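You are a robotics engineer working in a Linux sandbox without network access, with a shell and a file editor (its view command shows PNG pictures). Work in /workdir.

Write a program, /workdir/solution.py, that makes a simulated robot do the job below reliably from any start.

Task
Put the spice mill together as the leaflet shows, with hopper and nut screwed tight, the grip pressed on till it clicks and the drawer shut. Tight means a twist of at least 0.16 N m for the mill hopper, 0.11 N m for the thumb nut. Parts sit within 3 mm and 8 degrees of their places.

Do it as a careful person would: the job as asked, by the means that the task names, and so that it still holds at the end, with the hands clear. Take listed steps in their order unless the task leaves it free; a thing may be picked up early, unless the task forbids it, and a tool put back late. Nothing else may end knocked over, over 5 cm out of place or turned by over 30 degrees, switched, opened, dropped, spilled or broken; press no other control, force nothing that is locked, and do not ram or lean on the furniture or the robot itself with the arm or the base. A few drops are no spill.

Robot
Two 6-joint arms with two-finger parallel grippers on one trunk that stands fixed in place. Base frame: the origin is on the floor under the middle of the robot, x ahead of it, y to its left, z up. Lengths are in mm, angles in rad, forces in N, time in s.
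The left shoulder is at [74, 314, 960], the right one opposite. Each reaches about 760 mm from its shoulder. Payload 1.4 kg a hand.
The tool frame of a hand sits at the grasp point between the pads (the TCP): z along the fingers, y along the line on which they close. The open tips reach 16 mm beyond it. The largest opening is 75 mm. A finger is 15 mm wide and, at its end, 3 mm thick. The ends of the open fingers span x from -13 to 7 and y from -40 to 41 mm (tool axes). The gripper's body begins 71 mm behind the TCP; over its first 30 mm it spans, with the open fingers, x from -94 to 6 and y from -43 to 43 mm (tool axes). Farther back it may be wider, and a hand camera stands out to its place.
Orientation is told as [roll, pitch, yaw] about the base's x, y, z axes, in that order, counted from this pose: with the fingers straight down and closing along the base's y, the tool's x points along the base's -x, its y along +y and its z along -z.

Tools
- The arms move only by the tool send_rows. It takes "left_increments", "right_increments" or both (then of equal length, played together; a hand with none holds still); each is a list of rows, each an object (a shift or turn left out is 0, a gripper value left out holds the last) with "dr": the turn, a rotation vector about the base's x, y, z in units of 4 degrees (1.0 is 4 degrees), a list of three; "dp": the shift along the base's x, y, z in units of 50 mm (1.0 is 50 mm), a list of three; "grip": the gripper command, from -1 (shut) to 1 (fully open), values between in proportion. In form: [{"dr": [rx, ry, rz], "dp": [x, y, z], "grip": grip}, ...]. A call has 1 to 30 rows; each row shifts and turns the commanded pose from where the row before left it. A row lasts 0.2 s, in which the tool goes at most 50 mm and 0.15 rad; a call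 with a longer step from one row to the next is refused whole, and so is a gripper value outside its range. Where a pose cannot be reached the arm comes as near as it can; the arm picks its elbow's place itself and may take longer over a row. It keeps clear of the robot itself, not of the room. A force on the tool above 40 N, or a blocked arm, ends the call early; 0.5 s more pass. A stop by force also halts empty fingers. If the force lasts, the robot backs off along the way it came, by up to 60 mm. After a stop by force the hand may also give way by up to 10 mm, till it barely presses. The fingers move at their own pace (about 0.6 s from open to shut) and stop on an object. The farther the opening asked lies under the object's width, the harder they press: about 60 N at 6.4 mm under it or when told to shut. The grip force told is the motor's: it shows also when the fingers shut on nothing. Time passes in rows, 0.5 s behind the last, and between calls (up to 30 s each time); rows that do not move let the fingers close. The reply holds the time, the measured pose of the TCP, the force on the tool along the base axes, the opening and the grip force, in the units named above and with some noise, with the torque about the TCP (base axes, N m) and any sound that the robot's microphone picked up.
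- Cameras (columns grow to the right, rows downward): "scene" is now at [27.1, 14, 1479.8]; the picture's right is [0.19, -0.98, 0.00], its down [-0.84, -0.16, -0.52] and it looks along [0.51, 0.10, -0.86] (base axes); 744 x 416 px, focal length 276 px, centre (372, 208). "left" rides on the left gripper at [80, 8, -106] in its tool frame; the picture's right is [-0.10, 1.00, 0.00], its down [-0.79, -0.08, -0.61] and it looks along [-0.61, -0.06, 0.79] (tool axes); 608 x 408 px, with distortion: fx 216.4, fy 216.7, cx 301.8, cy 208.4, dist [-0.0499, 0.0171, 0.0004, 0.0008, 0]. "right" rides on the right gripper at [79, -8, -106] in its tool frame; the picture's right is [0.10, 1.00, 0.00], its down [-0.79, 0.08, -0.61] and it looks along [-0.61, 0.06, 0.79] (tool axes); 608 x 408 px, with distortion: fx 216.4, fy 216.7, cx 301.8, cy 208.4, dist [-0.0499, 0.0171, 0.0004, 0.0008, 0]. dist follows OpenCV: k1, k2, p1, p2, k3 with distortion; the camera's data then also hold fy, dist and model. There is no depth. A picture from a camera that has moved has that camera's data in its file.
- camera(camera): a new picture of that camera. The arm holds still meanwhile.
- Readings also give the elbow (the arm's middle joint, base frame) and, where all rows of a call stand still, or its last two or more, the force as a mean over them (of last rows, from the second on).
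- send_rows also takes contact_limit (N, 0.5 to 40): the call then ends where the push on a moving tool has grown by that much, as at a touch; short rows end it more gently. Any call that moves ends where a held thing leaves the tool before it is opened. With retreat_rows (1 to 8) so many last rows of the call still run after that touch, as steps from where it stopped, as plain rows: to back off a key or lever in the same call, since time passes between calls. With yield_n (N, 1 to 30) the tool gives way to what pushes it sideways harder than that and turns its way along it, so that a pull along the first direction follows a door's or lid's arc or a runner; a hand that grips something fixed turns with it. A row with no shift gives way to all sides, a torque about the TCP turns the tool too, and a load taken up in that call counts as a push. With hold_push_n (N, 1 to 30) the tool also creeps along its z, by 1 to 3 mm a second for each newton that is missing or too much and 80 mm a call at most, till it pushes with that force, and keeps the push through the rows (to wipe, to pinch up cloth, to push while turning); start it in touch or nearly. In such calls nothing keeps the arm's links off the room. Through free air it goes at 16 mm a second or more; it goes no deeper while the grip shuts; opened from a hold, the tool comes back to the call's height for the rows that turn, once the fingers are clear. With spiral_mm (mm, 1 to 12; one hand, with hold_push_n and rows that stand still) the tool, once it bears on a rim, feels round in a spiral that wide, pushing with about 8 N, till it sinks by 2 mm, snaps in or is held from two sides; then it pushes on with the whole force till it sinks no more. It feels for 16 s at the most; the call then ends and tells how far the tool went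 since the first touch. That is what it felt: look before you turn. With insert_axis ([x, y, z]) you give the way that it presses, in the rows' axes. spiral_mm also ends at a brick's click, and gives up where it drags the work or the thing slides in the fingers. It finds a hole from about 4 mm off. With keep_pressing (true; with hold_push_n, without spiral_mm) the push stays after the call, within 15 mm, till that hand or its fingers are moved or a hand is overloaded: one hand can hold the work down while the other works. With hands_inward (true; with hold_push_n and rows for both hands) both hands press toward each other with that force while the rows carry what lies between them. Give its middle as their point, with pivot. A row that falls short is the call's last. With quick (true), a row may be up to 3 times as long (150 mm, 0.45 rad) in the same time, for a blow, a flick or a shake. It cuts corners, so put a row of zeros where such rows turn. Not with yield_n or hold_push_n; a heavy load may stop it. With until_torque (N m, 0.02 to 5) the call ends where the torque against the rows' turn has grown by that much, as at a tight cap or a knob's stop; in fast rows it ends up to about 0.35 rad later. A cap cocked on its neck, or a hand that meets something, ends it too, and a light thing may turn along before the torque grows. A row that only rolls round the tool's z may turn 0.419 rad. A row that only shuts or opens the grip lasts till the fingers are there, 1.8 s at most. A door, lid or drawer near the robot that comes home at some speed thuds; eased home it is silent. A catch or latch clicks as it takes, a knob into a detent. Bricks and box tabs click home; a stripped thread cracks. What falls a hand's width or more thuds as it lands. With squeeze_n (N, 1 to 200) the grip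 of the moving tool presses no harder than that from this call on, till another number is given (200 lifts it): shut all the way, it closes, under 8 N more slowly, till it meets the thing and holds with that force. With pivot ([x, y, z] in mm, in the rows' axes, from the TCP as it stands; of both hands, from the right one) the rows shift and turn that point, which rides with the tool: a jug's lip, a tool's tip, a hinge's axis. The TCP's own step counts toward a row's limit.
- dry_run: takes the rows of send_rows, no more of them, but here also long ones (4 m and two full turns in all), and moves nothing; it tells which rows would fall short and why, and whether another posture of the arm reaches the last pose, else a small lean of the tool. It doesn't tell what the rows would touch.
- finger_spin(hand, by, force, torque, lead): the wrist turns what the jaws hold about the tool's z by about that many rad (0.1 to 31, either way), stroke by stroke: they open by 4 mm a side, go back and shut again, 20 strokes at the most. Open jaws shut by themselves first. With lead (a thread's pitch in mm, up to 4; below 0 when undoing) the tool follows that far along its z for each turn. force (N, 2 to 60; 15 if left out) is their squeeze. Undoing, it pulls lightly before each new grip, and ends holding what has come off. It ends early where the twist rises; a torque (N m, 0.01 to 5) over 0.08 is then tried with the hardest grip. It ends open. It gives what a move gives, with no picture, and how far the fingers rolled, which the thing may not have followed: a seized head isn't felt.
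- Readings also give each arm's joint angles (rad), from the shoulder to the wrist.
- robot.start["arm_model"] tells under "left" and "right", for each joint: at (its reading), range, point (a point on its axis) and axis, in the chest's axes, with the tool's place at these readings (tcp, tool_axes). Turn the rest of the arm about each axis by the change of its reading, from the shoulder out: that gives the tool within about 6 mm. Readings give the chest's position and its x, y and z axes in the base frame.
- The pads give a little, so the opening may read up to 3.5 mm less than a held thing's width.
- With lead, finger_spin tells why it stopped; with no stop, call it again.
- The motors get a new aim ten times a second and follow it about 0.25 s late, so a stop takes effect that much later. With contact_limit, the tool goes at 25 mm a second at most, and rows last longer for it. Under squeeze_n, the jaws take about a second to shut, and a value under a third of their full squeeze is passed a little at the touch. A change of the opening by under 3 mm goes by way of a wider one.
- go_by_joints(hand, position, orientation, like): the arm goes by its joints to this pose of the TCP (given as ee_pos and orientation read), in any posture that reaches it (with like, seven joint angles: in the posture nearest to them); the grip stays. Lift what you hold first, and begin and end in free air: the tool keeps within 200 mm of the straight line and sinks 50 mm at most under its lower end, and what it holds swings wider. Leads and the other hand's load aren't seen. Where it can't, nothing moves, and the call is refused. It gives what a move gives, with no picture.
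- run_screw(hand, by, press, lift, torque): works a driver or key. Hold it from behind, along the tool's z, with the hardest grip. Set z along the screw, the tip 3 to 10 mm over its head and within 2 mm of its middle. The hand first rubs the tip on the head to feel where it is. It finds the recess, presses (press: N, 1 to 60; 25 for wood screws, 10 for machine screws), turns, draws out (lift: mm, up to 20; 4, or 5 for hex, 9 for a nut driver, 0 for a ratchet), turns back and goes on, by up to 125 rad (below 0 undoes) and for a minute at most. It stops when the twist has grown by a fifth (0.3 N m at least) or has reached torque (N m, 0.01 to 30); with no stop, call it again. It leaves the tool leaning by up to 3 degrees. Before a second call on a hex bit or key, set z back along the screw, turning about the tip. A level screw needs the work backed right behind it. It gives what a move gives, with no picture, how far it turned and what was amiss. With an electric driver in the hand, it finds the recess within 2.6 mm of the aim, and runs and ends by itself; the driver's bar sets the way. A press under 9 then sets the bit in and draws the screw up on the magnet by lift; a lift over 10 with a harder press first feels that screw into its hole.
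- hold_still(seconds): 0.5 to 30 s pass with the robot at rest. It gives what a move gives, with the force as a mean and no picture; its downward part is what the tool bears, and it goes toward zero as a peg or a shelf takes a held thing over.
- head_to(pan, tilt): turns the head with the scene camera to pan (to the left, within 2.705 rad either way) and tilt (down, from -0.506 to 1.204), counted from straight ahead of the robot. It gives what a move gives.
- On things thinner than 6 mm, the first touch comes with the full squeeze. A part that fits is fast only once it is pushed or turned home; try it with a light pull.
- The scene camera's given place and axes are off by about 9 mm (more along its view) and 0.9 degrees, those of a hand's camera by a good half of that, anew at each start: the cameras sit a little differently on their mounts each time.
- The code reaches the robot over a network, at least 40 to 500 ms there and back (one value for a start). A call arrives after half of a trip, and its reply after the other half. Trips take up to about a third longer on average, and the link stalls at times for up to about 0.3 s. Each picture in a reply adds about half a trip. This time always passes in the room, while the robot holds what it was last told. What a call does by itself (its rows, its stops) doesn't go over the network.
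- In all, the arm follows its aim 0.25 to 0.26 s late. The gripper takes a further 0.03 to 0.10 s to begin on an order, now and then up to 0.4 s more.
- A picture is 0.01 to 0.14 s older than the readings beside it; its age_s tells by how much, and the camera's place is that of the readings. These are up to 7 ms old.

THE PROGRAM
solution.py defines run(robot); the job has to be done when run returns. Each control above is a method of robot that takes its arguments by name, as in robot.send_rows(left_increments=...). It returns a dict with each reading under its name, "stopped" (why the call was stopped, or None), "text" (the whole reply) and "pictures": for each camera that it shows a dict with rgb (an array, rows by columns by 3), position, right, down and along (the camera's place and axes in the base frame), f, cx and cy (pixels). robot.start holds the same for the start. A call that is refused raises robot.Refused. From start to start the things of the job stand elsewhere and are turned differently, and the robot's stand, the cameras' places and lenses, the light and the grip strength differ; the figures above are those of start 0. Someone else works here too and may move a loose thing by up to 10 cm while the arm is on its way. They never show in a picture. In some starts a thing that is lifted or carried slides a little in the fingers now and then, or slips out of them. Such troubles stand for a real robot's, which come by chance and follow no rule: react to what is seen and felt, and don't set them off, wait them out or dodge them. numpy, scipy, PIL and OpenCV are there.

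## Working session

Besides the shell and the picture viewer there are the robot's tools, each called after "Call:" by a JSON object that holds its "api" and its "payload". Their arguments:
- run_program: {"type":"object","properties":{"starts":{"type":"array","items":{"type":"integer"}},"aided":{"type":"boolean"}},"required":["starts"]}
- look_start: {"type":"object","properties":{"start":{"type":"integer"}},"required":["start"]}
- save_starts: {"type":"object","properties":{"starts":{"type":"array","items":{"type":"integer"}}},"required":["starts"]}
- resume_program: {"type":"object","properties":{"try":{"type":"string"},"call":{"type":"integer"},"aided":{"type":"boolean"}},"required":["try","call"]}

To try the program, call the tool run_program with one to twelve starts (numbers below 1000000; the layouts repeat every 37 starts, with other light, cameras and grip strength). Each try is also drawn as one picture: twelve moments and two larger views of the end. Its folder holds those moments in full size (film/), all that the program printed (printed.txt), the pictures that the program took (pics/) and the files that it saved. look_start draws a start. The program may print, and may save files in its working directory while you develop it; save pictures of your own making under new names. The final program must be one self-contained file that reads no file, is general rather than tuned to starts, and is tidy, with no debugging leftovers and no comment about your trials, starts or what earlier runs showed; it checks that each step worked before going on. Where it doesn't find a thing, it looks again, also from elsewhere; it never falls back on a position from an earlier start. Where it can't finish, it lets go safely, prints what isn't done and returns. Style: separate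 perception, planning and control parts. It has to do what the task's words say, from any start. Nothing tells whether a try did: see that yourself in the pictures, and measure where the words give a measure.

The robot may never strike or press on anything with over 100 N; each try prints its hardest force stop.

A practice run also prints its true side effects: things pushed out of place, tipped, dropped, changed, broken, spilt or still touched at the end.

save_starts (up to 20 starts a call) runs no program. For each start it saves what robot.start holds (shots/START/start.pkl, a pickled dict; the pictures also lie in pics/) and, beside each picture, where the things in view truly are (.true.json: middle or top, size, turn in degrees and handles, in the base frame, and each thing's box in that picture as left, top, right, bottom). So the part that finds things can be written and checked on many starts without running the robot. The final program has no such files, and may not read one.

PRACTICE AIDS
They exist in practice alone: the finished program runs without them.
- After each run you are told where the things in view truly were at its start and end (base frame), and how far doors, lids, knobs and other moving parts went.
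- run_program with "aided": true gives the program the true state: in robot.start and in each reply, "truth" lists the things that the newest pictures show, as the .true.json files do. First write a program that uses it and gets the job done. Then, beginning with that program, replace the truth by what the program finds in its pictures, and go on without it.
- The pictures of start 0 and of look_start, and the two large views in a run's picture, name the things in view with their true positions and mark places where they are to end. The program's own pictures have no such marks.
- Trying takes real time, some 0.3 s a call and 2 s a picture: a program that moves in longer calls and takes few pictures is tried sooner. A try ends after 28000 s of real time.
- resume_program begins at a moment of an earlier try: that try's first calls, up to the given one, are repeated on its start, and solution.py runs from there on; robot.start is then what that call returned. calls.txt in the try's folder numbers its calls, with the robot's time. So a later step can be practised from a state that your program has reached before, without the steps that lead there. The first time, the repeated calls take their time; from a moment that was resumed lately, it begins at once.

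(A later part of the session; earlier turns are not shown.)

```bash
cd /workdir && for s in 136; do echo "=== $s"; grep -v '^3' runs/029_start$s/log.txt | cut -c3-190 | awk '/MOVE thumb nut right mount/{n++} n>=1' | head -90; done
```

```text
=== 136
 636s c338 #58 MOVE thumb nut right mount hold (0, 0, 10) pitch 45>45 gap 41 cost 4.0 to [586.  -3. 922.]
 643s c341 #59 close thumb nut 0.86 (0.85) at [ 391. -234.  765.] tilt 0 |true err [-5.7  2.9  2.5] tilt 0
 648s c345 #59 picked gap 22.3 miss [-0.3  0.4 -0.6]
 656s c350 #60 held 0.80 [-0.6  0.   0.7] [ 0.1 -0.   0. ]; wide 0.81 [-2.4 -0.   1.1] [ 0.1  0.4 -2.3] |true err [-0.1  2.5  2.9] tilt 1 own tilt 0.6
 656s c350 #60 mill 0.71 [-2.4  1.4  2.7] [-0.23  0.13 -0.38]
 658s c352 #60   lower 0.0 0.0: 6.1 F [-1.5, 0.1, 1.2]
 664s c355 #61 mill 0.78 [-4.3  1.9  1.6] [ 0.03  0.02 -0.85]
 664s c355 #61 crank seen 0.42 (0.71) turn 175.0 pin [-69.5   5.5 150.2] |true 175
 669s c359 #61 strokes -0.91 0.42
 672s c360 #61   stroke 0.14 h -0.0 M 0.06 
 683s c367 #61   stroke 0.36 h 0.6 M 0.05 
 692s c371 #61   stroke 0.57 h 0.4 M 0.08 
 700s c375 #61   stroke 0.78 h -3.1 M 0.07 
 709s c379 #61   stroke 0.99 h -2.3 M 0.04 
 717s c383 #61   stroke 1.20 h -3.2 M 0.04 
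 726s c387 #61   stroke 1.41 h -1.6 M 0.04 
 734s c391 #61   stroke 1.62 h -4.5 M 0.06 
 743s c395 #61   stroke 1.83 h -3.8 M 0.01 
 755s c402 #61   stroke 2.04 h -10.5 M 0.08 
 766s c409 #61   stroke 2.26 h -6.5 M 0.07 
 776s c413 #61   stroke 2.47 h -4.6 M 0.08 
 786s c419 #61   stroke 2.68 h -7.1 M 0.04 
 798s c426 #61   stroke 2.89 h -5.1 M 0.05 
 806s c430 #61   stroke 3.10 h -6.2 M 0.03 
 814s c434 #61   stroke 3.31 h -3.3 M 0.04 
 824s c438 #61   stroke 3.52 h -4.5 M -0.01 
 834s c444 #61   stroke 3.73 h -3.3 M 0.07 
 845s c451 #61   stroke 3.87 h -11.9 M -0.02 STOP
 846s c452 #61   tighten 0.14 lag 0.9
 847s c453 #61   tighten 0.18 lag 1.3
 848s c454 #61   tighten 0.19 lag 1.4
 849s c455 #61   tighten 0.24 lag 1.5
 850s c457 #61   holds [0.2, 0.19]
 851s c458 #61   tighten 0.31 lag 1.6
 853s c460 #61   holds [0.22, 0.24]
 853s c460 #61 TIGHT 3.93 turns [0.14, 0.18, 0.19, 0.24, 0.31]
 859s c466 #62 mill 0.73 [-1.5  1.1  2.3] [-0.18  0.17 -0.51]
 859s c466 #62 VERIFY thumb nut 0.80 off [-1.2  0.1  3.1] tilt 1.2 |true foot 172.0 (seat 170.0) tilt 1
 870s c470 #63 board in scene 0.89 [ 0.4 -0.  -0. ] -0.0
 870s c470 #63 mill in scene 0.75 [-0.5  1.  -0.1] -0.0
 870s c470 #63 MOVE grip right ASIDE hold (0, 0, 29) pitch 30>30 gap 46 cost 3.7 to [ 445. -203.  752.]
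 876s c473 #64 close grip 0.84 (0.76) at [ 534. -303.  772.] tilt 0 |true err [-7.8 -0.   1. ] tilt 0
 882s c478 #64 picked gap 26.5 miss [2.  0.9 0.9]
 885s c481 #65 held 0.84 [0.1 0.3 0.9] [ 0.   0.1 -0. ]; wide 0.84 [0.2 0.3 0.8] [ 0.4  0.2 -0.2] |true err [-6.2  2.6  2. ] tilt 1 own tilt 0.5
 895s c487 #66 board in scene 0.89 [ 0.3 -0.  -0. ] -0.0
 895s c487 #66 mill in scene 0.74 [-0.3  1.  -0.1] -0.0
 895s c487 #66 MOVE grip left mount hold (0, 0, 29) pitch 45>45 gap 46 cost 0.5 to [592.  67. 916.]
 904s c491 #67 close grip 0.86 (0.78) at [ 448. -204.  775.] tilt 0 |true err [-6.9  0.7  4.2] tilt 0
 910s c496 #67 picked gap 26.5 miss [ 0.7  1.3 -0.1]
 916s c501 #68 held 0.75 [-1.8 -0.3 -0.9] [0.1 0.4 0. ]; wide 0.75 [-3.4 -0.2 -0.6] [0.2 0.2 0. ] |true err [2.5 1.1 2.3] tilt 0 own tilt 0.5
 916s c501 #68 mill 0.74 [-0.4  0.6  1.5] [0.11 0.22 0.36]
 916s c501 #68 crank seen 0.66 (0.78) turn 163.5 pin [-68.7  20.1 151.5] |true 163
 918s c503 #69 held 0.77 [-0.3  0.6  1. ] [ 0.3 -0.1 -0. ]; wide 0.77 [-0.6  0.7  1.1] [ 0.2 -0.1  0.2] |true err [2.4 1.9 1.7] tilt 1 own tilt 0.6
 918s c503 #69 mill 0.74 [0.4 1.9 1.1] [0.1  0.21 0.55]
 918s c503 #69 crank seen 0.65 (0.78) turn 163.4 pin [-68.7  20.3 151.4] |true 163
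 922s c505 #69   lower 0.0 0.0: 5.8 F [3.1, -0.8, 2.2]
 923s c506 #69   press 12: 4.3 None
 924s c507 #69   press 20: 2.8 None
 926s c508 #69   press 30: 1.9 None
 928s c509 #69 swung to 135.4
 930s c512 #70 mill 0.77 [0.  1.6 2.2] [ 0.15  0.23 -0.33]
 930s c512 #70 VERIFY grip 0.78 off [-2.   2.4 -2.8] tilt 5.7 |true foot 159.0 (seat 164.0) tilt 6
 936s c516 #71 mill 0.72 [-2.4  1.   3.3] [-0.04  0.08 -0.51]
 936s c516 #71 INSPECT drawer 0.58 out 2.2
 943s c518 #71 END cpu 105 rss 260
```

```bash
cd /workdir; wc -l src/*.py; cp -r src /tmp/src_bak3; cat src/p6_job.py
```

```text
   301 src/p1_math.py
   243 src/p2_models.py
   523 src/p3_perception.py
   423 src/p4_planning.py
   291 src/p5_control.py
   810 src/p6_job.py
  2591 total


# ======================================================================================
# The job
# ======================================================================================

FOUND = 0.55
TIME_LIMIT = 3000.0
PARKED = {name: tool([220, 500 * side, 1010]) for name, side in SIDES.items()}
# Room above the table that the hands leave alone while things may be anywhere in it.
LOW_CLUTTER = Shape(box((-230, 260), (-520, 520), (0, 62), UNKNOWN))
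HIGH_CLUTTER = Shape(box((-230, 260), (-520, 520), (0, 135), UNKNOWN))
SEARCH_PATTERN = [(0, 0), (0, 0), (2.2, 0), (-2.2, 0), (0, 2), (0, -2)] + [
    tuple(radius * level(angle)[:2]) for radius in (3.6, 5.5) for angle in (0, 3.1, 1, 4.2, 2.1, 5.2)]


class Mover:
    """Takes the arms from place to place among the things."""

    def __init__(self, body, world):
        self.body, self.world, self.whim = body, world, 0.0

    def space(self, arm, *without, clutter=None, parked=False, whim=0.0):
        other = self.body.other(arm)
        balls = other.kin.balls(other.kin.inverse(PARKED[other.name]), 75) if parked else other.balls()
        extra = [(clutter, self.world.board)] if clutter else []
        return Space(arm.kin, self.world.board, self.world.things(*without) + extra, balls, whim)

    def spaces(self, *without):
        """Each arm's room while the other one is parked."""
        return {name: self.space(arm, *without, parked=True, whim=self.whim)
                for name, arm in self.body.arms.items()}

    def travel(self, arm, frame, clutter=None):
        goal = arm.kin.inverse(frame)
        if norm((goal - arm.q) * JOINT_LEVERS) < 25 and frame is PARKED[arm.name]:
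            return
        if arm.kin.slack(goal) < 0:
            raise Setback(f"the {arm.name} arm can't reach its next pose")
        route = self.space(arm, clutter=clutter).route(arm.q, goal, arm.gap, arm.load())
        if route is None:
            raise Setback(f"no free way for the {arm.name} arm")
        for posture in route:
            arm.swing_to(posture)

    def reach(self, arm, frame, clutter):
        """Travels to a pose that can be done without; tells whether the arm got there."""
        try:
            self.travel(arm, frame, clutter)
        except Setback:
            return False
        return True

    def park(self, *arms):
        for arm in arms or self.body.arms.values():
            self.travel(arm, PARKED[arm.name])

    def rise(self, arm, height):
        """Goes straight up by this much, or as far as the arm reaches."""
        frames = shifted(arm.pose, np.linspace(0, height, int(height / 20) + 2)[1:, None] * Z)
        frames = frames[arm.kin.slack(arm.kin.inverse(frames)) > 0]
        if len(frames):
            arm.glide(*frames, pace=20)
            arm.learn_sag(0.9 if arm.part else 0.5)


class Observer:
    """Keeps the world up to date by looking."""

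    def __init__(self, body, world, mover):
        self.body, self.world, self.mover = body, world, mover
        self.last_seen = {}

    def survey(self):
        """Finds board and case, calibrates cameras and arms on them, and finds the parts."""
        world = self.world
        self.mover.park()
        self.find_furniture()
        self.calibrate()
        world.loose[spindle] = Fit(world.board @ BLOCK_ON_BOARD @ pose(BLOCK_FLOOR * Z),
                                   floor=BOARD_TOP + BLOCK_FLOOR, play=0.02)
        views = []
        for name, arm in self.body.arms.items():
            for aside in (130, 310):
                views += self.look_at(apply(world.board, [10, SIDES[name] * aside, 0]), 270, 0, [arm])
            self.mover.travel(arm, PARKED[name], LOW_CLUTTER)
        views.append(self.body.look("scene"))
        for part in (drawer, hopper, cover, crank, collar, nut, grip, ring):
            self.find_in(views, part)

    def find_furniture(self):
        body, world = self.body, self.world
        for head in (None, (0.0, 1.0), (0.3, 0.9), (-0.3, 0.9)):
            if head:
                body.turn_head(*head)
            body.calibration = None
            view = body.look("scene")
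            board = find_board(view)
            calibration = Calibration({name: arm.kin for name, arm in body.arms.items()},
                                      levelled(board.frame), levelled(board.frame))
            calibration.add("scene", "board", Sighting(view, BOARD, board, (0.3, 0.0005)))
            calibration.solve(2)
            body.calibration, world.board = calibration, calibration.places["board"]
            case = self.find_case(body.place(view, "scene"))
            spy.log("board %.2f case %.2f" % (board.support, case.score))  #dev
            if board.support > 0.4 and case.score > FOUND:
                calibration.first["case"] = levelled(case.frame)
                calibration.add("scene", "case", Sighting(view, CASE, case, (0.3, 0.0005)))
                calibration.solve(1)
                world.board, world.case = calibration.places["board"], calibration.places["case"]
                return
        raise Impasse("the board with the mill's case is not to be seen")

    def find_case(self, view):
        world = self.world
        ways = [(rotation, BOARD_TOP, 0.004, 1) for rotation in about(2, TURNS)]
        shape, members = world.mill()
        return locate([view], shape, lambda point: ways, (world.board, *TABLE),
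                      world.things(*members, *world.mounted), 2)

    def calibrate(self):
        body, world, calibration = self.body, self.world, self.body.calibration
        taken = []
        for name, arm in body.arms.items():
            space = self.mover.space(arm, clutter=HIGH_CLUTTER)
            frames = calibration_views(space, apply(world.case, CASE.middle), 5)
            views, gaps = [], []
            for index, (frame, gap) in enumerate(zip(frames, (75, 50, 25, 8, 75))):
                arm.open(gap)
                self.mover.reach(arm, frame, HIGH_CLUTTER)
                view = body.look(name)
                prior = spread(18, 0.06) if index < 3 else spread(8, 0.04)
                fit = track(view, CASE, calibration.places["case"], prior, [], 16)
                spy.log("cal %s %.2f" % (name, fit.score), 2)  #dev
                if fit.score > FOUND:
                    calibration.add(name, "case", Sighting(view, CASE, fit))
                    calibration.solve(1)
                views.append(view)
                gaps.append(round(arm.gap, 1))
            calibration.add(name, "fingers", find_fingers(views, gaps, arm.kin.given_mount))
            taken += [(name, view) for view in views]
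            self.mover.travel(arm, PARKED[name], HIGH_CLUTTER)
        calibration.solve(2)
        for name, view in taken:
            view.frame = calibration.camera(name, view.given)
            fit = refine([(view, BOARD, [(CASE, calibration.places["case"])])],
                         calibration.places["board"], spread(2, 0.004), (3, 2, 1.3, 0.9))
            calibration.add(name, "board", Sighting(view, BOARD, fit))
        misfits = calibration.solve(2)
        world.board, world.case = calibration.places["board"], calibration.places["case"]
        spy.calibrated(body, world, misfits)  #dev

    def mind_the_time(self):
        if self.body.readings["time"] > TIME_LIMIT:
            raise Impasse("it takes too long")

    def look_at(self, point, reach, bearing, arms=None):
        """A picture of a point by the hand that is best placed for it; none if neither can."""
        self.mind_the_time()
        arms = arms or list(self.body.arms.values())
        options = [(*lookout(self.mover.space(arm, clutter=LOW_CLUTTER, parked=True), point, reach, bearing), arm)
                   for arm in arms]
        _, frame, arm = min(options, key=lambda option: option[0] + norm(option[2].pose[:3, 3] - point) / 600)
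        if frame is None:
            return []
        self.mover.park(self.body.other(arm))
        if arm.part is None:
            arm.open(75)
        return [self.body.look(arm.name)] if self.mover.reach(arm, frame, LOW_CLUTTER) else []

    def find_in(self, views, part):
        world = self.world
        fit = locate(views, part.shape, lambda point: ways_to_lie(part, world.board, point),
                     (world.board, *TABLE), world.things(part))
        spy.found(world, part, fit, "find")  #dev
        if fit.score > FOUND:
            world.loose[part] = fit
        return fit.score > FOUND

    def search(self, part):
        """Looks for a part around where it was last, and then all over the table from several sides."""
        world, near = self.world, self.last_seen.get(part)
        if near is not None and norm((near - world.case[:3, 3])[:2]) < 130 and self.find_on_mill(part):
            return
        spots = [(apply(world.board, [x, y, 0]), bearing) for bearing in (0.6, -0.6)
                 for x, y in ((0, 280), (0, -280), (-90, 0), (130, 180), (130, -180))]
        if near is not None:
            spots.sort(key=lambda spot: norm(spot[0] - near))
            spots[:0] = [(np.r_[near[:2], BOARD_TOP], bearing) for bearing in (0, 0.7)]
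        views = []
        for point, bearing in spots:
            views = views[-1:] + self.look_at(point, 230, bearing)
            if self.find_in(views, part):
                return

    def lose(self, part):
        self.last_seen[part] = self.world.loose.pop(part).frame[:3, 3]

    def find_on_mill(self, part):
        """Looks whether a lost part has stayed on its way into the mill."""
        world = self.world
        for view in self.look_at(apply(world.case @ world.seat(part), part.shape.middle), 210, 0):
            fit = self.sight_mounted(view, self.sight_mill(view), part)
            spy.log("on mill? %s %.2f %s" % (part.name, fit.score, fit.frame[:3, 3].round(1)))  #dev
            if fit.score > FOUND - 0.1 and part is drawer:
                world.mounted[part] = shifted(drawer.seat, (fit.frame - drawer.seat)[1, 3] * Y)
            elif fit.score > FOUND - 0.1:
                world.loose[part] = Fit(world.case @ fit.frame, play=0.05)
                if part.thread and norm((fit.frame - part.seat)[:3, 3]) < part.thread.length + 3.5:
                    world.screwed[part] = 0.0
        return world.knows(part)

    def check_table(self):
        """Makes sure with the head camera that the things are where they were last seen, and
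        searches for those that are not."""
        world = self.world
        self.mind_the_time()
        self.mover.park()
        view = self.body.look("scene")
        self.follow_board(view)
        shape, members = world.mill()
        mill = track(view, shape, world.case, spread((3, 3, 1), (0.005, 0.005, 0.03)), world.things(*members), 2)
        moved = step_between(world.case, mill.frame, world.case[:3, 3])
        spy.log("mill in scene %.2f %s %.1f" % (mill.score, moved[:3].round(1), np.degrees(moved[5])), 2)  #dev
        if mill.score < FOUND or norm(moved[:2]) > 5 or abs(moved[5]) > 0.035:
            self.refind_case(view)
        for part, fit in list(world.loose.items()):
            others = world.things(part)
            if part is spindle or fit.floor is None or visibility(view, part.shape, fit.frame, others) < 0.8:
                continue
            spy.log("  still %s %.2f" % (part.name, overlap(view, part.shape, fit.frame, others, 3)), 3)  #dev
            if overlap(view, part.shape, fit.frame, others, 3) < 0.15:
                spy.log("GONE " + part.name)  #dev
                self.lose(part)
        for part in PARTS:
            if not world.knows(part):
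                self.search(part)

    def follow_board(self, view):
        """If the board has slid, so has all that stands on it."""
        world = self.world
        fit = refine([(view, BOARD, world.things())], world.board, spread((10, 10, 0.01), (1e-4, 1e-4, 0.02)),
                     (5, 4, 3, 2, 1.3, 0.9))
        moved = step_between(world.board, fit.frame, world.board[:3, 3])
        spy.log("board in scene %.2f %s %.1f" % (fit.support, moved[:3].round(1), np.degrees(moved[5])), 2)  #dev
        if fit.support > 0.4 and norm(moved[:2]) + 200 * abs(moved[5]) > 4:
            spy.log("BOARD MOVED")  #dev
            motion = levelled(fit.frame) @ inv(world.board)
            world.board, world.case = motion @ world.board, motion @ world.case
            for loose in world.loose.values():
                if loose.floor != TABLE_TOP:
                    loose.frame = motion @ loose.frame

    def refind_case(self, scene):
        world = self.world
        shape, members = world.mill()
        fit = self.find_case(scene)
        spy.log("REFIND CASE %.2f" % fit.score)  #dev
        if fit.score > FOUND:
            world.case = levelled(fit.frame)
        for bearing in (0, 0.6):
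            for view in self.look_at(apply(world.case, CASE.middle), 260, bearing):
                fit = track(view, shape, world.case, spread((5, 5, 1), (0.004, 0.004, 0.04)), world.things(*members))
                if fit.score > FOUND:
                    world.case = levelled(fit.frame)
                    return
        raise Impasse("the mill's case is not to be found")

    def sight_lying(self, arm, part):
        """A close look at a loose part; tells whether it still lies as it was thought to."""
        world, view = self.world, self.body.look(arm.name)
        known, others = world.loose[part], world.things(part)
        if part in world.screwed:
            known.frame = self.sight_mill(view) @ world.on_thread(part)
            return True
        fit = rest_on_floor(view, part.shape, known, others)
        spy.found(world, part, fit, "close")  #dev
        if fit.floor is not None and (part is not spindle or fit.score < FOUND):
            middle = apply(inv(world.board) @ known.frame, part.shape.middle)[:2]
            reach = 12 if fit.score > FOUND else 50
            rival = locate([view], part.shape, lambda point: ways_to_lie(part, world.board, point),
                           (world.board, middle - reach, middle + reach), others, 2)
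            if rival.score > 1.06 * fit.score:
                fit = rival
                spy.found(world, part, fit, "RIVAL")  #dev
        if fit.score < FOUND - 0.05:
            self.lose(part)
            return False
        world.loose[part] = right_way_up(view, part, fit, others)
        if world.loose[part] is not fit: spy.log("FLIPPED")  #dev
        return True

    def sight_held(self, arm, view):
        """Finds how the part sits in the fingers, which it may have slid in."""
        part, expected, others = arm.part, arm.held_pose, self.world.things()
        closing = arm.pose[:3, 1]
        ahead = unit(np.cross(closing, Z))
        axes = np.array([ahead, closing, np.cross(ahead, closing)]).T
        lever = apply(expected, part.shape.middle) - apply(arm.pose, 8 * Z)
< truncated lines 308-531 >
...        self.observer.sight_lying(arm, part)

    def put_away(self, arm):
        """Lays the held part on the nearest free spot that the arm can reach with it."""
        part = arm.part
        rests = np.concatenate([rest_poses(self.world, part, [roll])
                                for roll in (0,) * (part is not spindle) + part.rolls])
        rests = variants(part, rests).reshape(-1, 4, 4)
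        grasp = Grasp(part.holds[0], 0, min(75, arm.width + 14), arm.grasp)
        costs = pick_costs(self.mover.space(arm), [grasp], rests, (0, HOVER), 0.75)[0]
        costs += norm(rests[:, :3, 3] - arm.pose[:3, 3], axis=1) / 200 + 3 * (1 - rests[:, 2, 2])
        if not np.isfinite(costs).any():
            raise Impasse(f"no place to put the {part.name} down")
        self.put_down(arm, rests[costs.argmin()])

    def sight_seat(self, arm):
        """Looks at the held part and the mill.  Gives the case's pose as seen, and the pose that
        the part is to go to: its seat, or for the drawer the start of its way in."""
        world, part, view = self.world, arm.part, self.body.look(arm.name)
        self.observer.sight_held(arm, view)
        case = self.observer.sight_mill(view)
        goal = case @ world.seat(part)
        if arm.held_pose[2, 2] < 0.5:
            raise Setback(f"the {part.name} is the wrong way up")
        if part is drawer:
            goal = drawer_way(case, drawer_side(world.case, arm.kin))[0]
        if part is grip:
            self.observer.sight_crank(view, case)
            goal[:3, 3] = apply(case @ world.mounted[crank], (grip.seat - crank.seat)[:3, 3])
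        return case, aligned(arm.held_pose, goal) if part.is_round else goal

    def line_up(self, arm, height):
        """Holds the part this high over its goal, and looks until a picture shows it there."""
        for _ in range(3):
            case, goal = self.sight_seat(arm)
            change = step_between(arm.held_pose, shifted(goal, height * Z), arm.pose[:3, 3])
            if norm(change[:2]) < 6 and abs(change[2]) < 8 and norm(change[3:]) < 0.07:
                break
            arm.settle(shifted(goal, height * Z) @ arm.grasp, 2.5)
        return case, goal

    def insert_drawer(self, arm, start):
        """Slides the drawer into its opening as far as the fingers that hold it allow."""
        world = self.world
        self.carry(arm, shifted(start, HOVER * Z))
        arm.settle(shifted(start, 20 * Z) @ arm.grasp, 3)
        for _ in range(3):
            case, _ = self.line_up(arm, 20)
            way = drawer_way(case, drawer_side(world.case, arm.kin)) @ arm.grasp
            free = np.isfinite(self.mover.space(arm).costs(way, 75))
            way = way[:7 + int(free[7]) + int(free[7:].all())]
            arm.settle(shifted(way[0], 3 * Z))
            arm.glide(*way, shifted(way[-1], 2 * case[:3, 1]), pace=3.5)
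            out = drawer.seat[1, 3] - (inv(case) @ arm.held_pose)[1, 3]
            spy.log("drawer out %.1f way %d F %s" % (out, len(way), arm.reading("ft_force")))  #dev
            if out < DRAWER.high[1] - 15:
                world.mounted[drawer] = shifted(drawer.seat, -out * Y)
                arm.release()
                return self.mover.rise(arm, HOVER)
            arm.glide(shifted(arm.pose, -8 * case[:3, 1]), way[0], shifted(way[0], 20 * Z), pace=6)
        raise Setback("the drawer doesn't go into its opening")

    def shut_drawer(self):
        """Pushes the drawer in by its knob until it stops where it is shut."""
        world, observer = self.world, self.observer
        for _ in range(4):
            out = drawer.seat[1, 3] - world.mounted[drawer][1, 3]
            name, grasp, left = plan_shutting(self.mover.spaces(drawer), world.case, out)
            if name is None:
                raise Impasse("the drawer's knob is out of reach")
            arm = self.body.arms[name]
            self.mover.park(self.body.other(arm))
            arm.open(max(grasp.gap, 55))
            self.mover.travel(arm, shifted(world.case @ world.mounted[drawer] @ grasp.frame, HOVER * Z))
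            view = self.body.look(name)
            case = observer.sight_mill(view)
            fit = observer.sight_mounted(view, case, drawer)
            spy.log("knob %s gap %.0f p%.0f left %.0f: seen %.2f %s, thought out %.1f" % (name, grasp.gap, np.degrees(grasp.pitch), left, fit.score, fit.frame[:3, 3].round(1), out))  #dev
            point = np.array(grasp.hold.point)
            at = apply(fit.frame if fit.score > 0.4 else world.mounted[drawer], point) - point
            out = self.push_drawer(arm, case, at, grasp, left)
            shut = not left and out < 3.5
            world.mounted[drawer] = drawer.seat if shut else shifted(drawer.seat, -max(out, 2) * Y)
            self.mover.rise(arm, HOVER)
            if shut:
                return
        raise Setback("the drawer doesn't shut")

    def push_drawer(self, arm, case, at, grasp, left):
        """Pushes the drawer from this place until it is `left` short of shut; gives how far out it stays."""
        if grasp.gap:
            self.pinch(arm, drawer, case @ pose(at), grasp)
        else:
            self.come_down(arm, case @ pose(at - 5 * Y) @ grasp.frame, 0)
        held = arm.grasp if arm.part else grasp.frame
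        depths = np.linspace(at[1] + 3, drawer.seat[1, 3] + (-left if left else 12), 5)
        heights = drawer.seat[2, 3] + np.array([1, 2, 2, 2, 2 if left else 5])
        arm.glide(*(case @ pose(np.c_[0 * depths, depths, heights]) @ held), pace=6)
        out = drawer.seat[1, 3] - (inv(case) @ arm.pose @ inv(held))[1, 3]
        spy.log("pushed: out %.1f F %s" % (out, arm.reading("ft_force")))  #dev
        if arm.part:
            arm.release()
        else:
            arm.glide(shifted(arm.pose, -8 * case[:3, 1]))
        return out

    def put_on(self, arm, end):
        """Takes the held part over the mill and lets it down, feeling about where it meets an
        edge.  Gives the pose in which it has come to rest."""
        part = arm.part
        self.carry(arm, shifted(end, (part.entry + 30) * Z))
        arm.settle(shifted(end, (part.entry + 14) * Z) @ arm.grasp, 4)
        _, seat = self.line_up(arm, part.entry + 14)
        landing, top = part.thread.length if part.thread else 0, part.entry + 4
        ahead = level(heading(-arm.pose[:3, 0]))
        for count, (forth, aside) in enumerate(SEARCH_PATTERN):
            aim = shifted(seat, forth * ahead + aside * np.cross(Z, ahead))
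            self.descend(arm, aim, top, landing)
            spy.log("  lower %.1f %.1f: %.1f F %s" % (forth, aside, self.height(arm, seat), arm.reading("ft_force")))  #dev
            if part is crank and 3 < self.height(arm, seat) < 18:
                self.find_square(arm, aim)
            if part is grip and self.height(arm, seat) < 13:
                self.press_grip(arm, aim)
            if self.height(arm, seat) > landing + 2.8 and count % 4 < 2:
                _, seat = self.sight_seat(arm)
                spy.log("  seen at %s" % (arm.held_pose - seat)[:3, 3].round(1))  #dev
            if self.height(arm, seat) < landing + 2.8:
                return shifted(seat, self.height(arm, seat) * Z)
            top = min(self.height(arm, seat) + 4, part.entry + 4)
            arm.glide(shifted(arm.pose, 6 * Z))
        raise Setback(f"the {part.name} doesn't go down to its seat")

    @staticmethod
    def height(arm, seat):
        return (arm.held_pose - seat)[2, 3]

    def descend(self, arm, seat, top, bottom):
        """Lets the held part straight down between two heights, or until something holds it up."""
        arm.settle(shifted(seat, top * Z) @ arm.grasp)
        for height in np.linspace(top, bottom, int((top - bottom) / 25) + 2)[1:]:
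            arm.glide(shifted(seat, (height - 6 * (height == bottom)) * Z) @ arm.grasp, pace=8)
            if self.height(arm, seat) > height + 4:
                break

    def find_square(self, arm, seat):
        """Turns the crank to and fro on the spindle's square until it drops, and back again."""
        seated, axis, angle = seat @ arm.grasp, seat[:3, 3], 0.0
        low, high = self.mover.space(arm).free_turn(shifted(seated, 8 * Z), axis, arm.gap)
        for end in (min(high, 0.9), max(low, -0.9), min(high, 1.7), max(low, -1.7), 0.0):
            dropped = self.height(arm, seat) < 8
            end = 0.0 if dropped else end
            angles = np.linspace(angle, end, int(abs(end - angle) / (0.14 if dropped else 0.06)) + 2)
            arm.glide(*revolved(shifted(seated, (-2 if dropped else 5) * Z), angles, axis))
            spy.log("  square %.2f: %.1f" % (end, self.height(arm, seat)))  #dev
            angle = end
            if end == 0:
                break
        arm.glide(shifted(seated, -6 * Z))

    def press_grip(self, arm, seat):
        """Presses harder and harder until the grip is heard to click."""
        for depth in (12, 20, 30):
            if self.body.heard("snap", 3):
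                return
            arm.glide(shifted(seat, -depth * Z) @ arm.grasp, pace=5)
            spy.log("  press %d: %.1f %s" % (depth, self.height(arm, seat), self.body.sounds[-1]))  #dev

    def fasten(self, arm, rest):
        """Makes the held part fast where it rests on the mill, lets go of it, and checks it."""
        world, part = self.world, arm.part
        if part.thread:
            self.screw(arm, rest)
        if part is grip:
            self.swing_crank(arm, rest)
        world.mounted[part] = world.seat(part)
        arm.release()
        view = self.body.look(arm.name)
        self.mover.rise(arm, max(35, BOARD_TOP + 205 - arm.pose[2, 3]) if spindle in world.mounted else 40)
        self.verify(view, part)

    def screw(self, arm, rest):
        """Screws the held part tight; the other hand steadies the crank for the nut."""
        world, part, start = self.world, arm.part, rest @ arm.grasp
        world.screwed.setdefault(part, 0.0)
        helper = self.steady_crank(arm) if part is nut else None
        low, high = self.mover.space(arm).free_turn(start, rest[:3, 3], min(75, arm.width + 13))
        spy.log("strokes %.2f %.2f" % (low, high))  #dev
        if high - low < 0.4:
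            raise Setback(f"there is no room to turn the {part.name}")
        tight = Screwing(arm, start, rest[:3, 3], max(low, -2.0), min(high, 2.0), world.screwed).run()
        if not tight:
            if part is hopper and self.comes_off(arm):
                del world.screwed[part]
            raise Setback(f"the {part.name} doesn't get tight")
        if helper:
            arm.follow([arm.q + arm.sag])
            helper.open(36)
            helper.glide(helper.pose @ pose(-HOVER * Z))

    @staticmethod
    def comes_off(arm):
        """Whether a light pull lifts the held part.  Not for the nut: the spindle would come along."""
        before = arm.pose[2, 3]
        arm.glide(shifted(arm.pose, 14 * Z))
        return arm.pose[2, 3] > before + 4

    def steady_crank(self, arm):
        """Puts the other hand's fingers on both sides of the crank's end."""
        world, helper = self.world, self.body.other(arm)
        spaces = {arm.name: self.mover.space(arm), helper.name: self.mover.space(helper)}
        _, _, frame, _ = plan_steadying(spaces, world.case @ world.mounted[crank], arm.name)
        if frame is None:
            raise Setback("the crank can't be steadied")
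        on_crank = inv(world.case @ world.mounted[crank]) @ frame
        helper.open(44)
        self.mover.travel(helper, frame @ pose(-HOVER * Z))
        view = self.body.look(helper.name)
        case = self.observer.sight_mill(view)
        self.observer.sight_crank(view, case)
        frame = case @ world.mounted[crank] @ on_crank
        helper.open(36)
        helper.settle(frame @ pose(-22 * Z), 2.5)
        helper.settle(frame, 1.8)
        helper.open(23)
        return helper

    def swing_crank(self, arm, rest):
        """Takes the crank round by its grip toward the direction that the leaflet shows."""
        world = self.world
        if abs(world.crank_turn) > 0.035:
            start = shifted(rest, -Z) @ arm.grasp
            axis = rest[:3, 3] - world.case[:3, :3] @ world.seat(grip)[:3, 3]
            angle = np.clip(-world.crank_turn, *self.mover.space(arm, crank).free_turn(start, axis, 44))
            arm.glide(*revolved(start, np.linspace(0, angle, int(abs(angle) / 0.1) + 2), axis))
            world.crank_turn += rotvec(arm.pose @ inv(start))[2]
            world.mounted[crank] = world.seat(crank)
            spy.log("swung to %.1f" % np.degrees(world.crank_turn))  #dev

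    def verify(self, view, part):
        """Checks in a picture that a part sits on its seat; if not, it counts as loose there."""
        world, observer = self.world, self.observer
        case = observer.sight_mill(view)
        fit = observer.sight_mounted(view, case, part)
        off, tilt = (fit.frame - world.seat(part))[:3, 3], angle_between(fit.frame[:3, 2], Z)
        spy.verified(world, part, fit, off, tilt)  #dev
        if fit.score > FOUND and off[2] > 4 and not part.thread and part is not spindle:
            del world.mounted[part]
            world.loose[part] = Fit(world.case @ fit.frame, play=0.05)
            raise Setback(f"the {part.name} is not on its seat")
        if part is crank:
            observer.sight_crank(view, case)

    def inspect(self):
        """A last look at the drawer, which is shut again if it has crept out."""
        world, observer = self.world, self.observer
        front = apply(world.case @ drawer.seat, KNOB[0].point)
        arm = min(self.body.arms.values(), key=lambda arm: abs(unit(front - arm.kin.base) @ world.case[:3, 1] - 0.3))
        for view in observer.look_at(front, 220, 0, [arm]):
            fit = observer.sight_mounted(view, observer.sight_mill(view), drawer)
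            out = (drawer.seat - fit.frame)[1, 3]
            spy.log("INSPECT drawer %.2f out %.1f" % (fit.score, out))  #dev
            if fit.score > 0.4 and out > 4:
                world.mounted[drawer] = shifted(drawer.seat, -out * Y)
                self.shut_drawer()

    def stand_clear(self):
        """Empties the hands and takes them away from the things."""
        try:
            self.free_hands()
        except (Setback, Impasse):
            pass
        for arm in self.body.arms.values():
            try:
                self.mover.park(arm)
            except Setback:
                self.mover.rise(arm, 60)


def run(robot):
    assembler = Assembler(robot)
    try:
        assembler.assemble()
        print("The spice mill is put together.")
    except (Impasse, Setback, robot.Refused) as reason:
        missing = ", ".join(part.name for part in PARTS if part not in assembler.done)
        print(f"Not finished: {reason}. Not done: {missing or 'shutting the drawer'}.")
    assembler.stand_clear()
    spy.end(assembler)  #dev
```

```bash
cd /workdir; sed -n 300,535p src/p6_job.py
```

```text
        fit = rated(refine([(view, part.shape, others)], expected,
                           spread((0.8, 0.5, 1.5), (0.012, 0.03, 0.012), axes, lever)), view, part.shape, others)
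        slid = track(view, part.shape, expected, spread((3, 0.5, 6), (0.02, 0.2, 0.03), axes, lever), others)
        spy.held(self.world, arm, expected, fit, slid)  #dev
        fit = slid if slid.score > 1.05 * fit.score else fit
        if fit.score > 0.35:
            arm.grasp = inv(right_way_up(view, part, fit, others).frame) @ arm.pose

    def sight_mill(self, view):
        """The case's pose as the arm that took this picture has it from there."""
        world = self.world
        shape, members = world.mill()
        others = world.things(*members) + [(arm.part.shape, arm.held_pose)
                                           for arm in self.body.arms.values() if arm.part]
        fit = refine([(view, shape, others)], world.case, spread(2.0, (0.003, 0.003, 0.015)),
                     (4, 3, 2, 1.3, 0.9, 0.8))
        spy.mill(world, None, fit)  #dev
        if fit.support < 0.5 and visibility(view, CASE, world.case, others) < 0.15:
            return world.case
        if fit.support < 0.5:
            wide = track(view, shape, world.case, spread((8, 8, 2), (0.003, 0.003, 0.08)), others, 5)
            spy.mill(world, None, wide)  #dev
            if wide.support > fit.support + 0.1:
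                fit, world.case = wide, levelled(wide.frame)
        if fit.support < 0.35:
            raise Setback("the mill is not where it was")
        return fit.frame

    def sight_mounted(self, view, case, part):
        """Finds a part anywhere on its way into its seat; the fit is in the case's frame."""
        others, way = self.world.things(part, case=case), -Y if part is drawer else Z
        seats = case @ shifted(self.world.seat(part), np.arange(0, part.entry + 1, 6)[:, None] * way)
        seats = sorted(seats[1:], key=lambda seat: -overlap(view, part.shape, seat, others, 2))[:2] + [seats[0]]
        prior = spread(1.5 + 2 * abs(way), 0.04, case[:3, :3])
        fit = max((rated(refine([(view, part.shape, others)], seat, prior, (4, 3, 2, 1.3, 0.9, 0.8)),
                         view, part.shape, others) for seat in seats), key=lambda fit: fit.score)
        fit.frame = inv(case) @ fit.frame
        return fit

    def sight_crank(self, view, case):
        """Finds which way the mounted crank points; it droops until the nut is tight."""
        world = self.world
        droop = pose(rotation=about(1, CRANK_DROOP * (nut not in world.mounted)))
        seats = case @ spun(world.crank_turn + np.radians(np.arange(-60, 61, 3))) @ crank.seat @ droop
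        fit = best_of(view, CRANK, seats, lambda seat: spread(0.7, (0.01, 0.025, 0.03), seat[:3, :3],
                                                              seat[:3, :3] @ CRANK.middle),
                      world.things(crank, grip, case=case))
        spy.crank(world, case, fit)  #dev
        if fit.support > 0.5:
            world.mounted[crank] = inv(case) @ fit.frame
            world.crank_turn = heading(world.mounted[crank][:3, 0])
        return fit.support > 0.5


class Assembler:
    """Does the steps of the leaflet one by one, and checks each."""

    def __init__(self, robot):
        self.body, self.world = Body(robot), World()
        self.mover = Mover(self.body, self.world)
        self.observer = Observer(self.body, self.world, self.mover)
        self.done = []
        spy.job = self  #dev

    def assemble(self):
        for arm in self.body.arms.values():
            arm.open(75)
        self.persist(self.observer.survey)
        for part in PARTS:
            self.persist(self.install, part)
            self.done.append(part)
        self.persist(self.inspect)

    def persist(self, step, *parts):
        """Repeats a step until it has worked, and sorts things out after each setback."""
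        for setbacks in range(8):
            self.mover.whim = 1.5 * (setbacks > 1)
            try:
                if setbacks:
                    self.free_hands()
                return step(*parts)
            except Setback as setback:
                print(f"Trying again: {setback}.")
                spy.setback(setback)  #dev
        raise Impasse("too many setbacks")

    def free_hands(self):
        """Puts down what the hands hold, or lets go of it where it is fast, and lifts them off."""
        world = self.world
        for part in world.screwed.keys() - world.mounted.keys():
            world.loose[part] = Fit(world.case @ world.on_thread(part))
        for arm in sorted(self.body.arms.values(), key=lambda arm: arm.part is None):
            if arm.part in world.screwed or arm.part in world.mounted:
                arm.release()
            if arm.part:
                self.mover.rise(arm, self.lift_for(arm.part, arm.held_pose))
                self.put_away(arm)
            elif arm.pose[2, 3] < BOARD_TOP + 215:
                arm.open(min(75, arm.gap + 16))
                self.mover.rise(arm, 60)

    def install(self, part):
        """Brings a part to its seat, by as many moves as that takes."""
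        world = self.world
        for _ in range(10):
            if part in world.mounted:
                return self.shut_drawer() if part is drawer else None
            self.observer.check_table()
            if part in world.mounted:
                continue
            if part not in world.loose:
                raise Setback(f"the {part.name} is not to be found")
            move = self.plan(part)
            spy.move(move)  #dev
            arm = self.body.arms[move.arm]
            if not self.take(arm, move):
                continue
            if move.part in world.screwed:
                self.fasten(arm, arm.held_pose)
                continue
            self.mover.rise(arm, self.lift_for(move.part, move.start))
            if not move.mounts:
                self.put_down(arm, move.end)
            elif part is drawer:
                self.insert_drawer(arm, move.end)
            else:
                self.fasten(arm, self.put_on(arm, move.end))
        raise Setback(f"the {part.name} doesn't get to the mill")

    def lift_for(self, part, frame):
        """How far a part has to rise to come free of whatever guides it."""
        local = inv(self.world.case) @ frame
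        seat = self.world.seat(part)
        if norm((local - seat)[:2, 3]) < 25 and part is not drawer:
            return max(HOVER, seat[2, 3] + part.entry + 15 - local[2, 3])
        return HOVER

    def plan(self, part):
        """The next move toward mounting a part, which may be to set another one aside."""
        world, mover = self.world, self.mover
        in_lane = [other for other, fit in world.loose.items() if part is drawer
                   and other not in (drawer, spindle) and world.in_lane(other.shape, fit.frame)]
        spaces = goals = mover.spaces(part)
        if part is crank:
            world.crank_turn = plan_crank_turn(spaces, world)
        if part is nut:
            _, name, _, beside = plan_steadying(spaces, world.case @ world.mounted[crank])
            goals = {name: beside} if name else spaces
        here = world.loose[part].frame
        neighbours = sorted((other for other in world.loose if other not in (part, spindle)),
                            key=lambda other: norm(world.loose[other].frame[:3, 3] - here[:3, 3]))
        around = [(Shape(box((-110, 110), (-110, 110), (-60, 60), UNKNOWN)), pose(here[:3, 3]))]
        for moved in in_lane + [part] + neighbours[:2]:
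            for spare in (9.0, 4.5):
                lift = self.lift_for(moved, world.loose[moved].frame)
                move = (plan_move(spaces, world, part, lift, goals, spare=spare) if moved is part else
                        plan_move(mover.spaces(moved), world, moved, lift, avoid=around, spare=spare))
                if move:
                    return move
        raise Impasse(f"no way to bring the {part.name} to the mill")

    def take(self, arm, move):
        """Takes hold as planned; False if the part turns out to lie so that a new plan is due."""
        world, part, grasp = self.world, move.part, move.grasp
        self.mover.park(self.body.other(arm))
        arm.open(max(grasp.gap, 50))
        self.mover.travel(arm, shifted(move.start @ grasp.frame, HOVER * Z))
        if not self.observer.sight_lying(arm, part):
            return False
        found = world.loose[part].frame
        found = aligned(move.start, found) if part.is_round else found
        change = step_between(move.start, found, apply(found, part.shape.middle))
        floor, free = self.mover.space(arm, part).clearances(arm.kin.inverse(found @ grasp.frame)[None], grasp.gap)
        if norm(change[:3]) > 12 or norm(change[3:]) > 0.3 or not (floor[0] > -3 and free[0] > 0):
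            return False
        self.pinch(arm, part, found, grasp, max(0, -floor[0]))
        self.observer.lose(part)
        return True

    @staticmethod
    def come_down(arm, target, gap):
        """Lowers the empty hand onto a pose; gives by how much it misses that."""
        arm.open(gap)
        arm.settle(shifted(target, 20 * Z), 2.0)
        arm.glide(target)
        if 1.8 < norm((arm.pose - target)[:3, 3]) < 8:
            arm.learn_sag()
            arm.glide(target)
        miss = (arm.pose - target)[:3, 3]
        if norm(miss) > 4.5:
            raise Setback("the fingers met something on their way down")
        return miss

    def pinch(self, arm, part, frame, grasp, higher=0.0):
        """Comes down on a part from above and shuts the fingers on it."""
        target = shifted(frame @ grasp.frame, higher * Z)
        miss = self.come_down(arm, target, grasp.gap)
        in_tool = target[:3, :3].T @ (miss + higher * Z)
        arm.close_on(part, grasp.frame @ pose(in_tool * [1, 0, 1]), grasp.hold.width)
        spy.picked(self.world, arm, miss)  #dev

    def carry(self, arm, frame):
        """Takes the held part to a pose in free air."""
        part = arm.part
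        try:
            self.mover.travel(arm, frame @ arm.grasp)
        finally:
            self.observer.last_seen[part] = arm.pose[:3, 3]

    def put_down(self, arm, rest):
        world, part = self.world, arm.part
        self.carry(arm, shifted(rest, 35 * Z))
        self.observer.sight_held(arm, self.body.look(arm.name))
        target = (aligned(arm.held_pose, rest) if part.is_round else rest) @ arm.grasp
        if arm.kin.slack(arm.kin.inverse(target)) < 0:
            target = shifted(arm.pose, (BOARD_TOP - apply(arm.held_pose, part.shape.corners)[:, 2].min()) * Z)
        arm.settle(shifted(target, 10 * Z), 2.5)
        arm.glide(shifted(target, -3 * Z), pace=8)
        upright = rest[2, 2] > 0.99
        world.loose[part] = Fit(target @ inv(arm.grasp), floor=BOARD_TOP, play=0.004 if upright else 0.1)
        arm.release()
        self.mover.rise(arm, HOVER)
        if not upright:
            self.observer.sight_lying(arm, part)

    def put_away(self, arm):
        """Lays the held part on the nearest free spot that the arm can reach with it."""
        part = arm.part
        rests = np.concatenate([rest_poses(self.world, part, [roll])
                                for roll in (0,) * (part is not spindle) + part.rolls])
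        rests = variants(part, rests).reshape(-1, 4, 4)
        grasp = Grasp(part.holds[0], 0, min(75, arm.width + 14), arm.grasp)
        costs = pick_costs(self.mover.space(arm), [grasp], rests, (0, HOVER), 0.75)[0]
        costs += norm(rests[:, :3, 3] - arm.pose[:3, 3], axis=1) / 200 + 3 * (1 - rests[:, 2, 2])
        if not np.isfinite(costs).any():
            raise Impasse(f"no place to put the {part.name} down")
```

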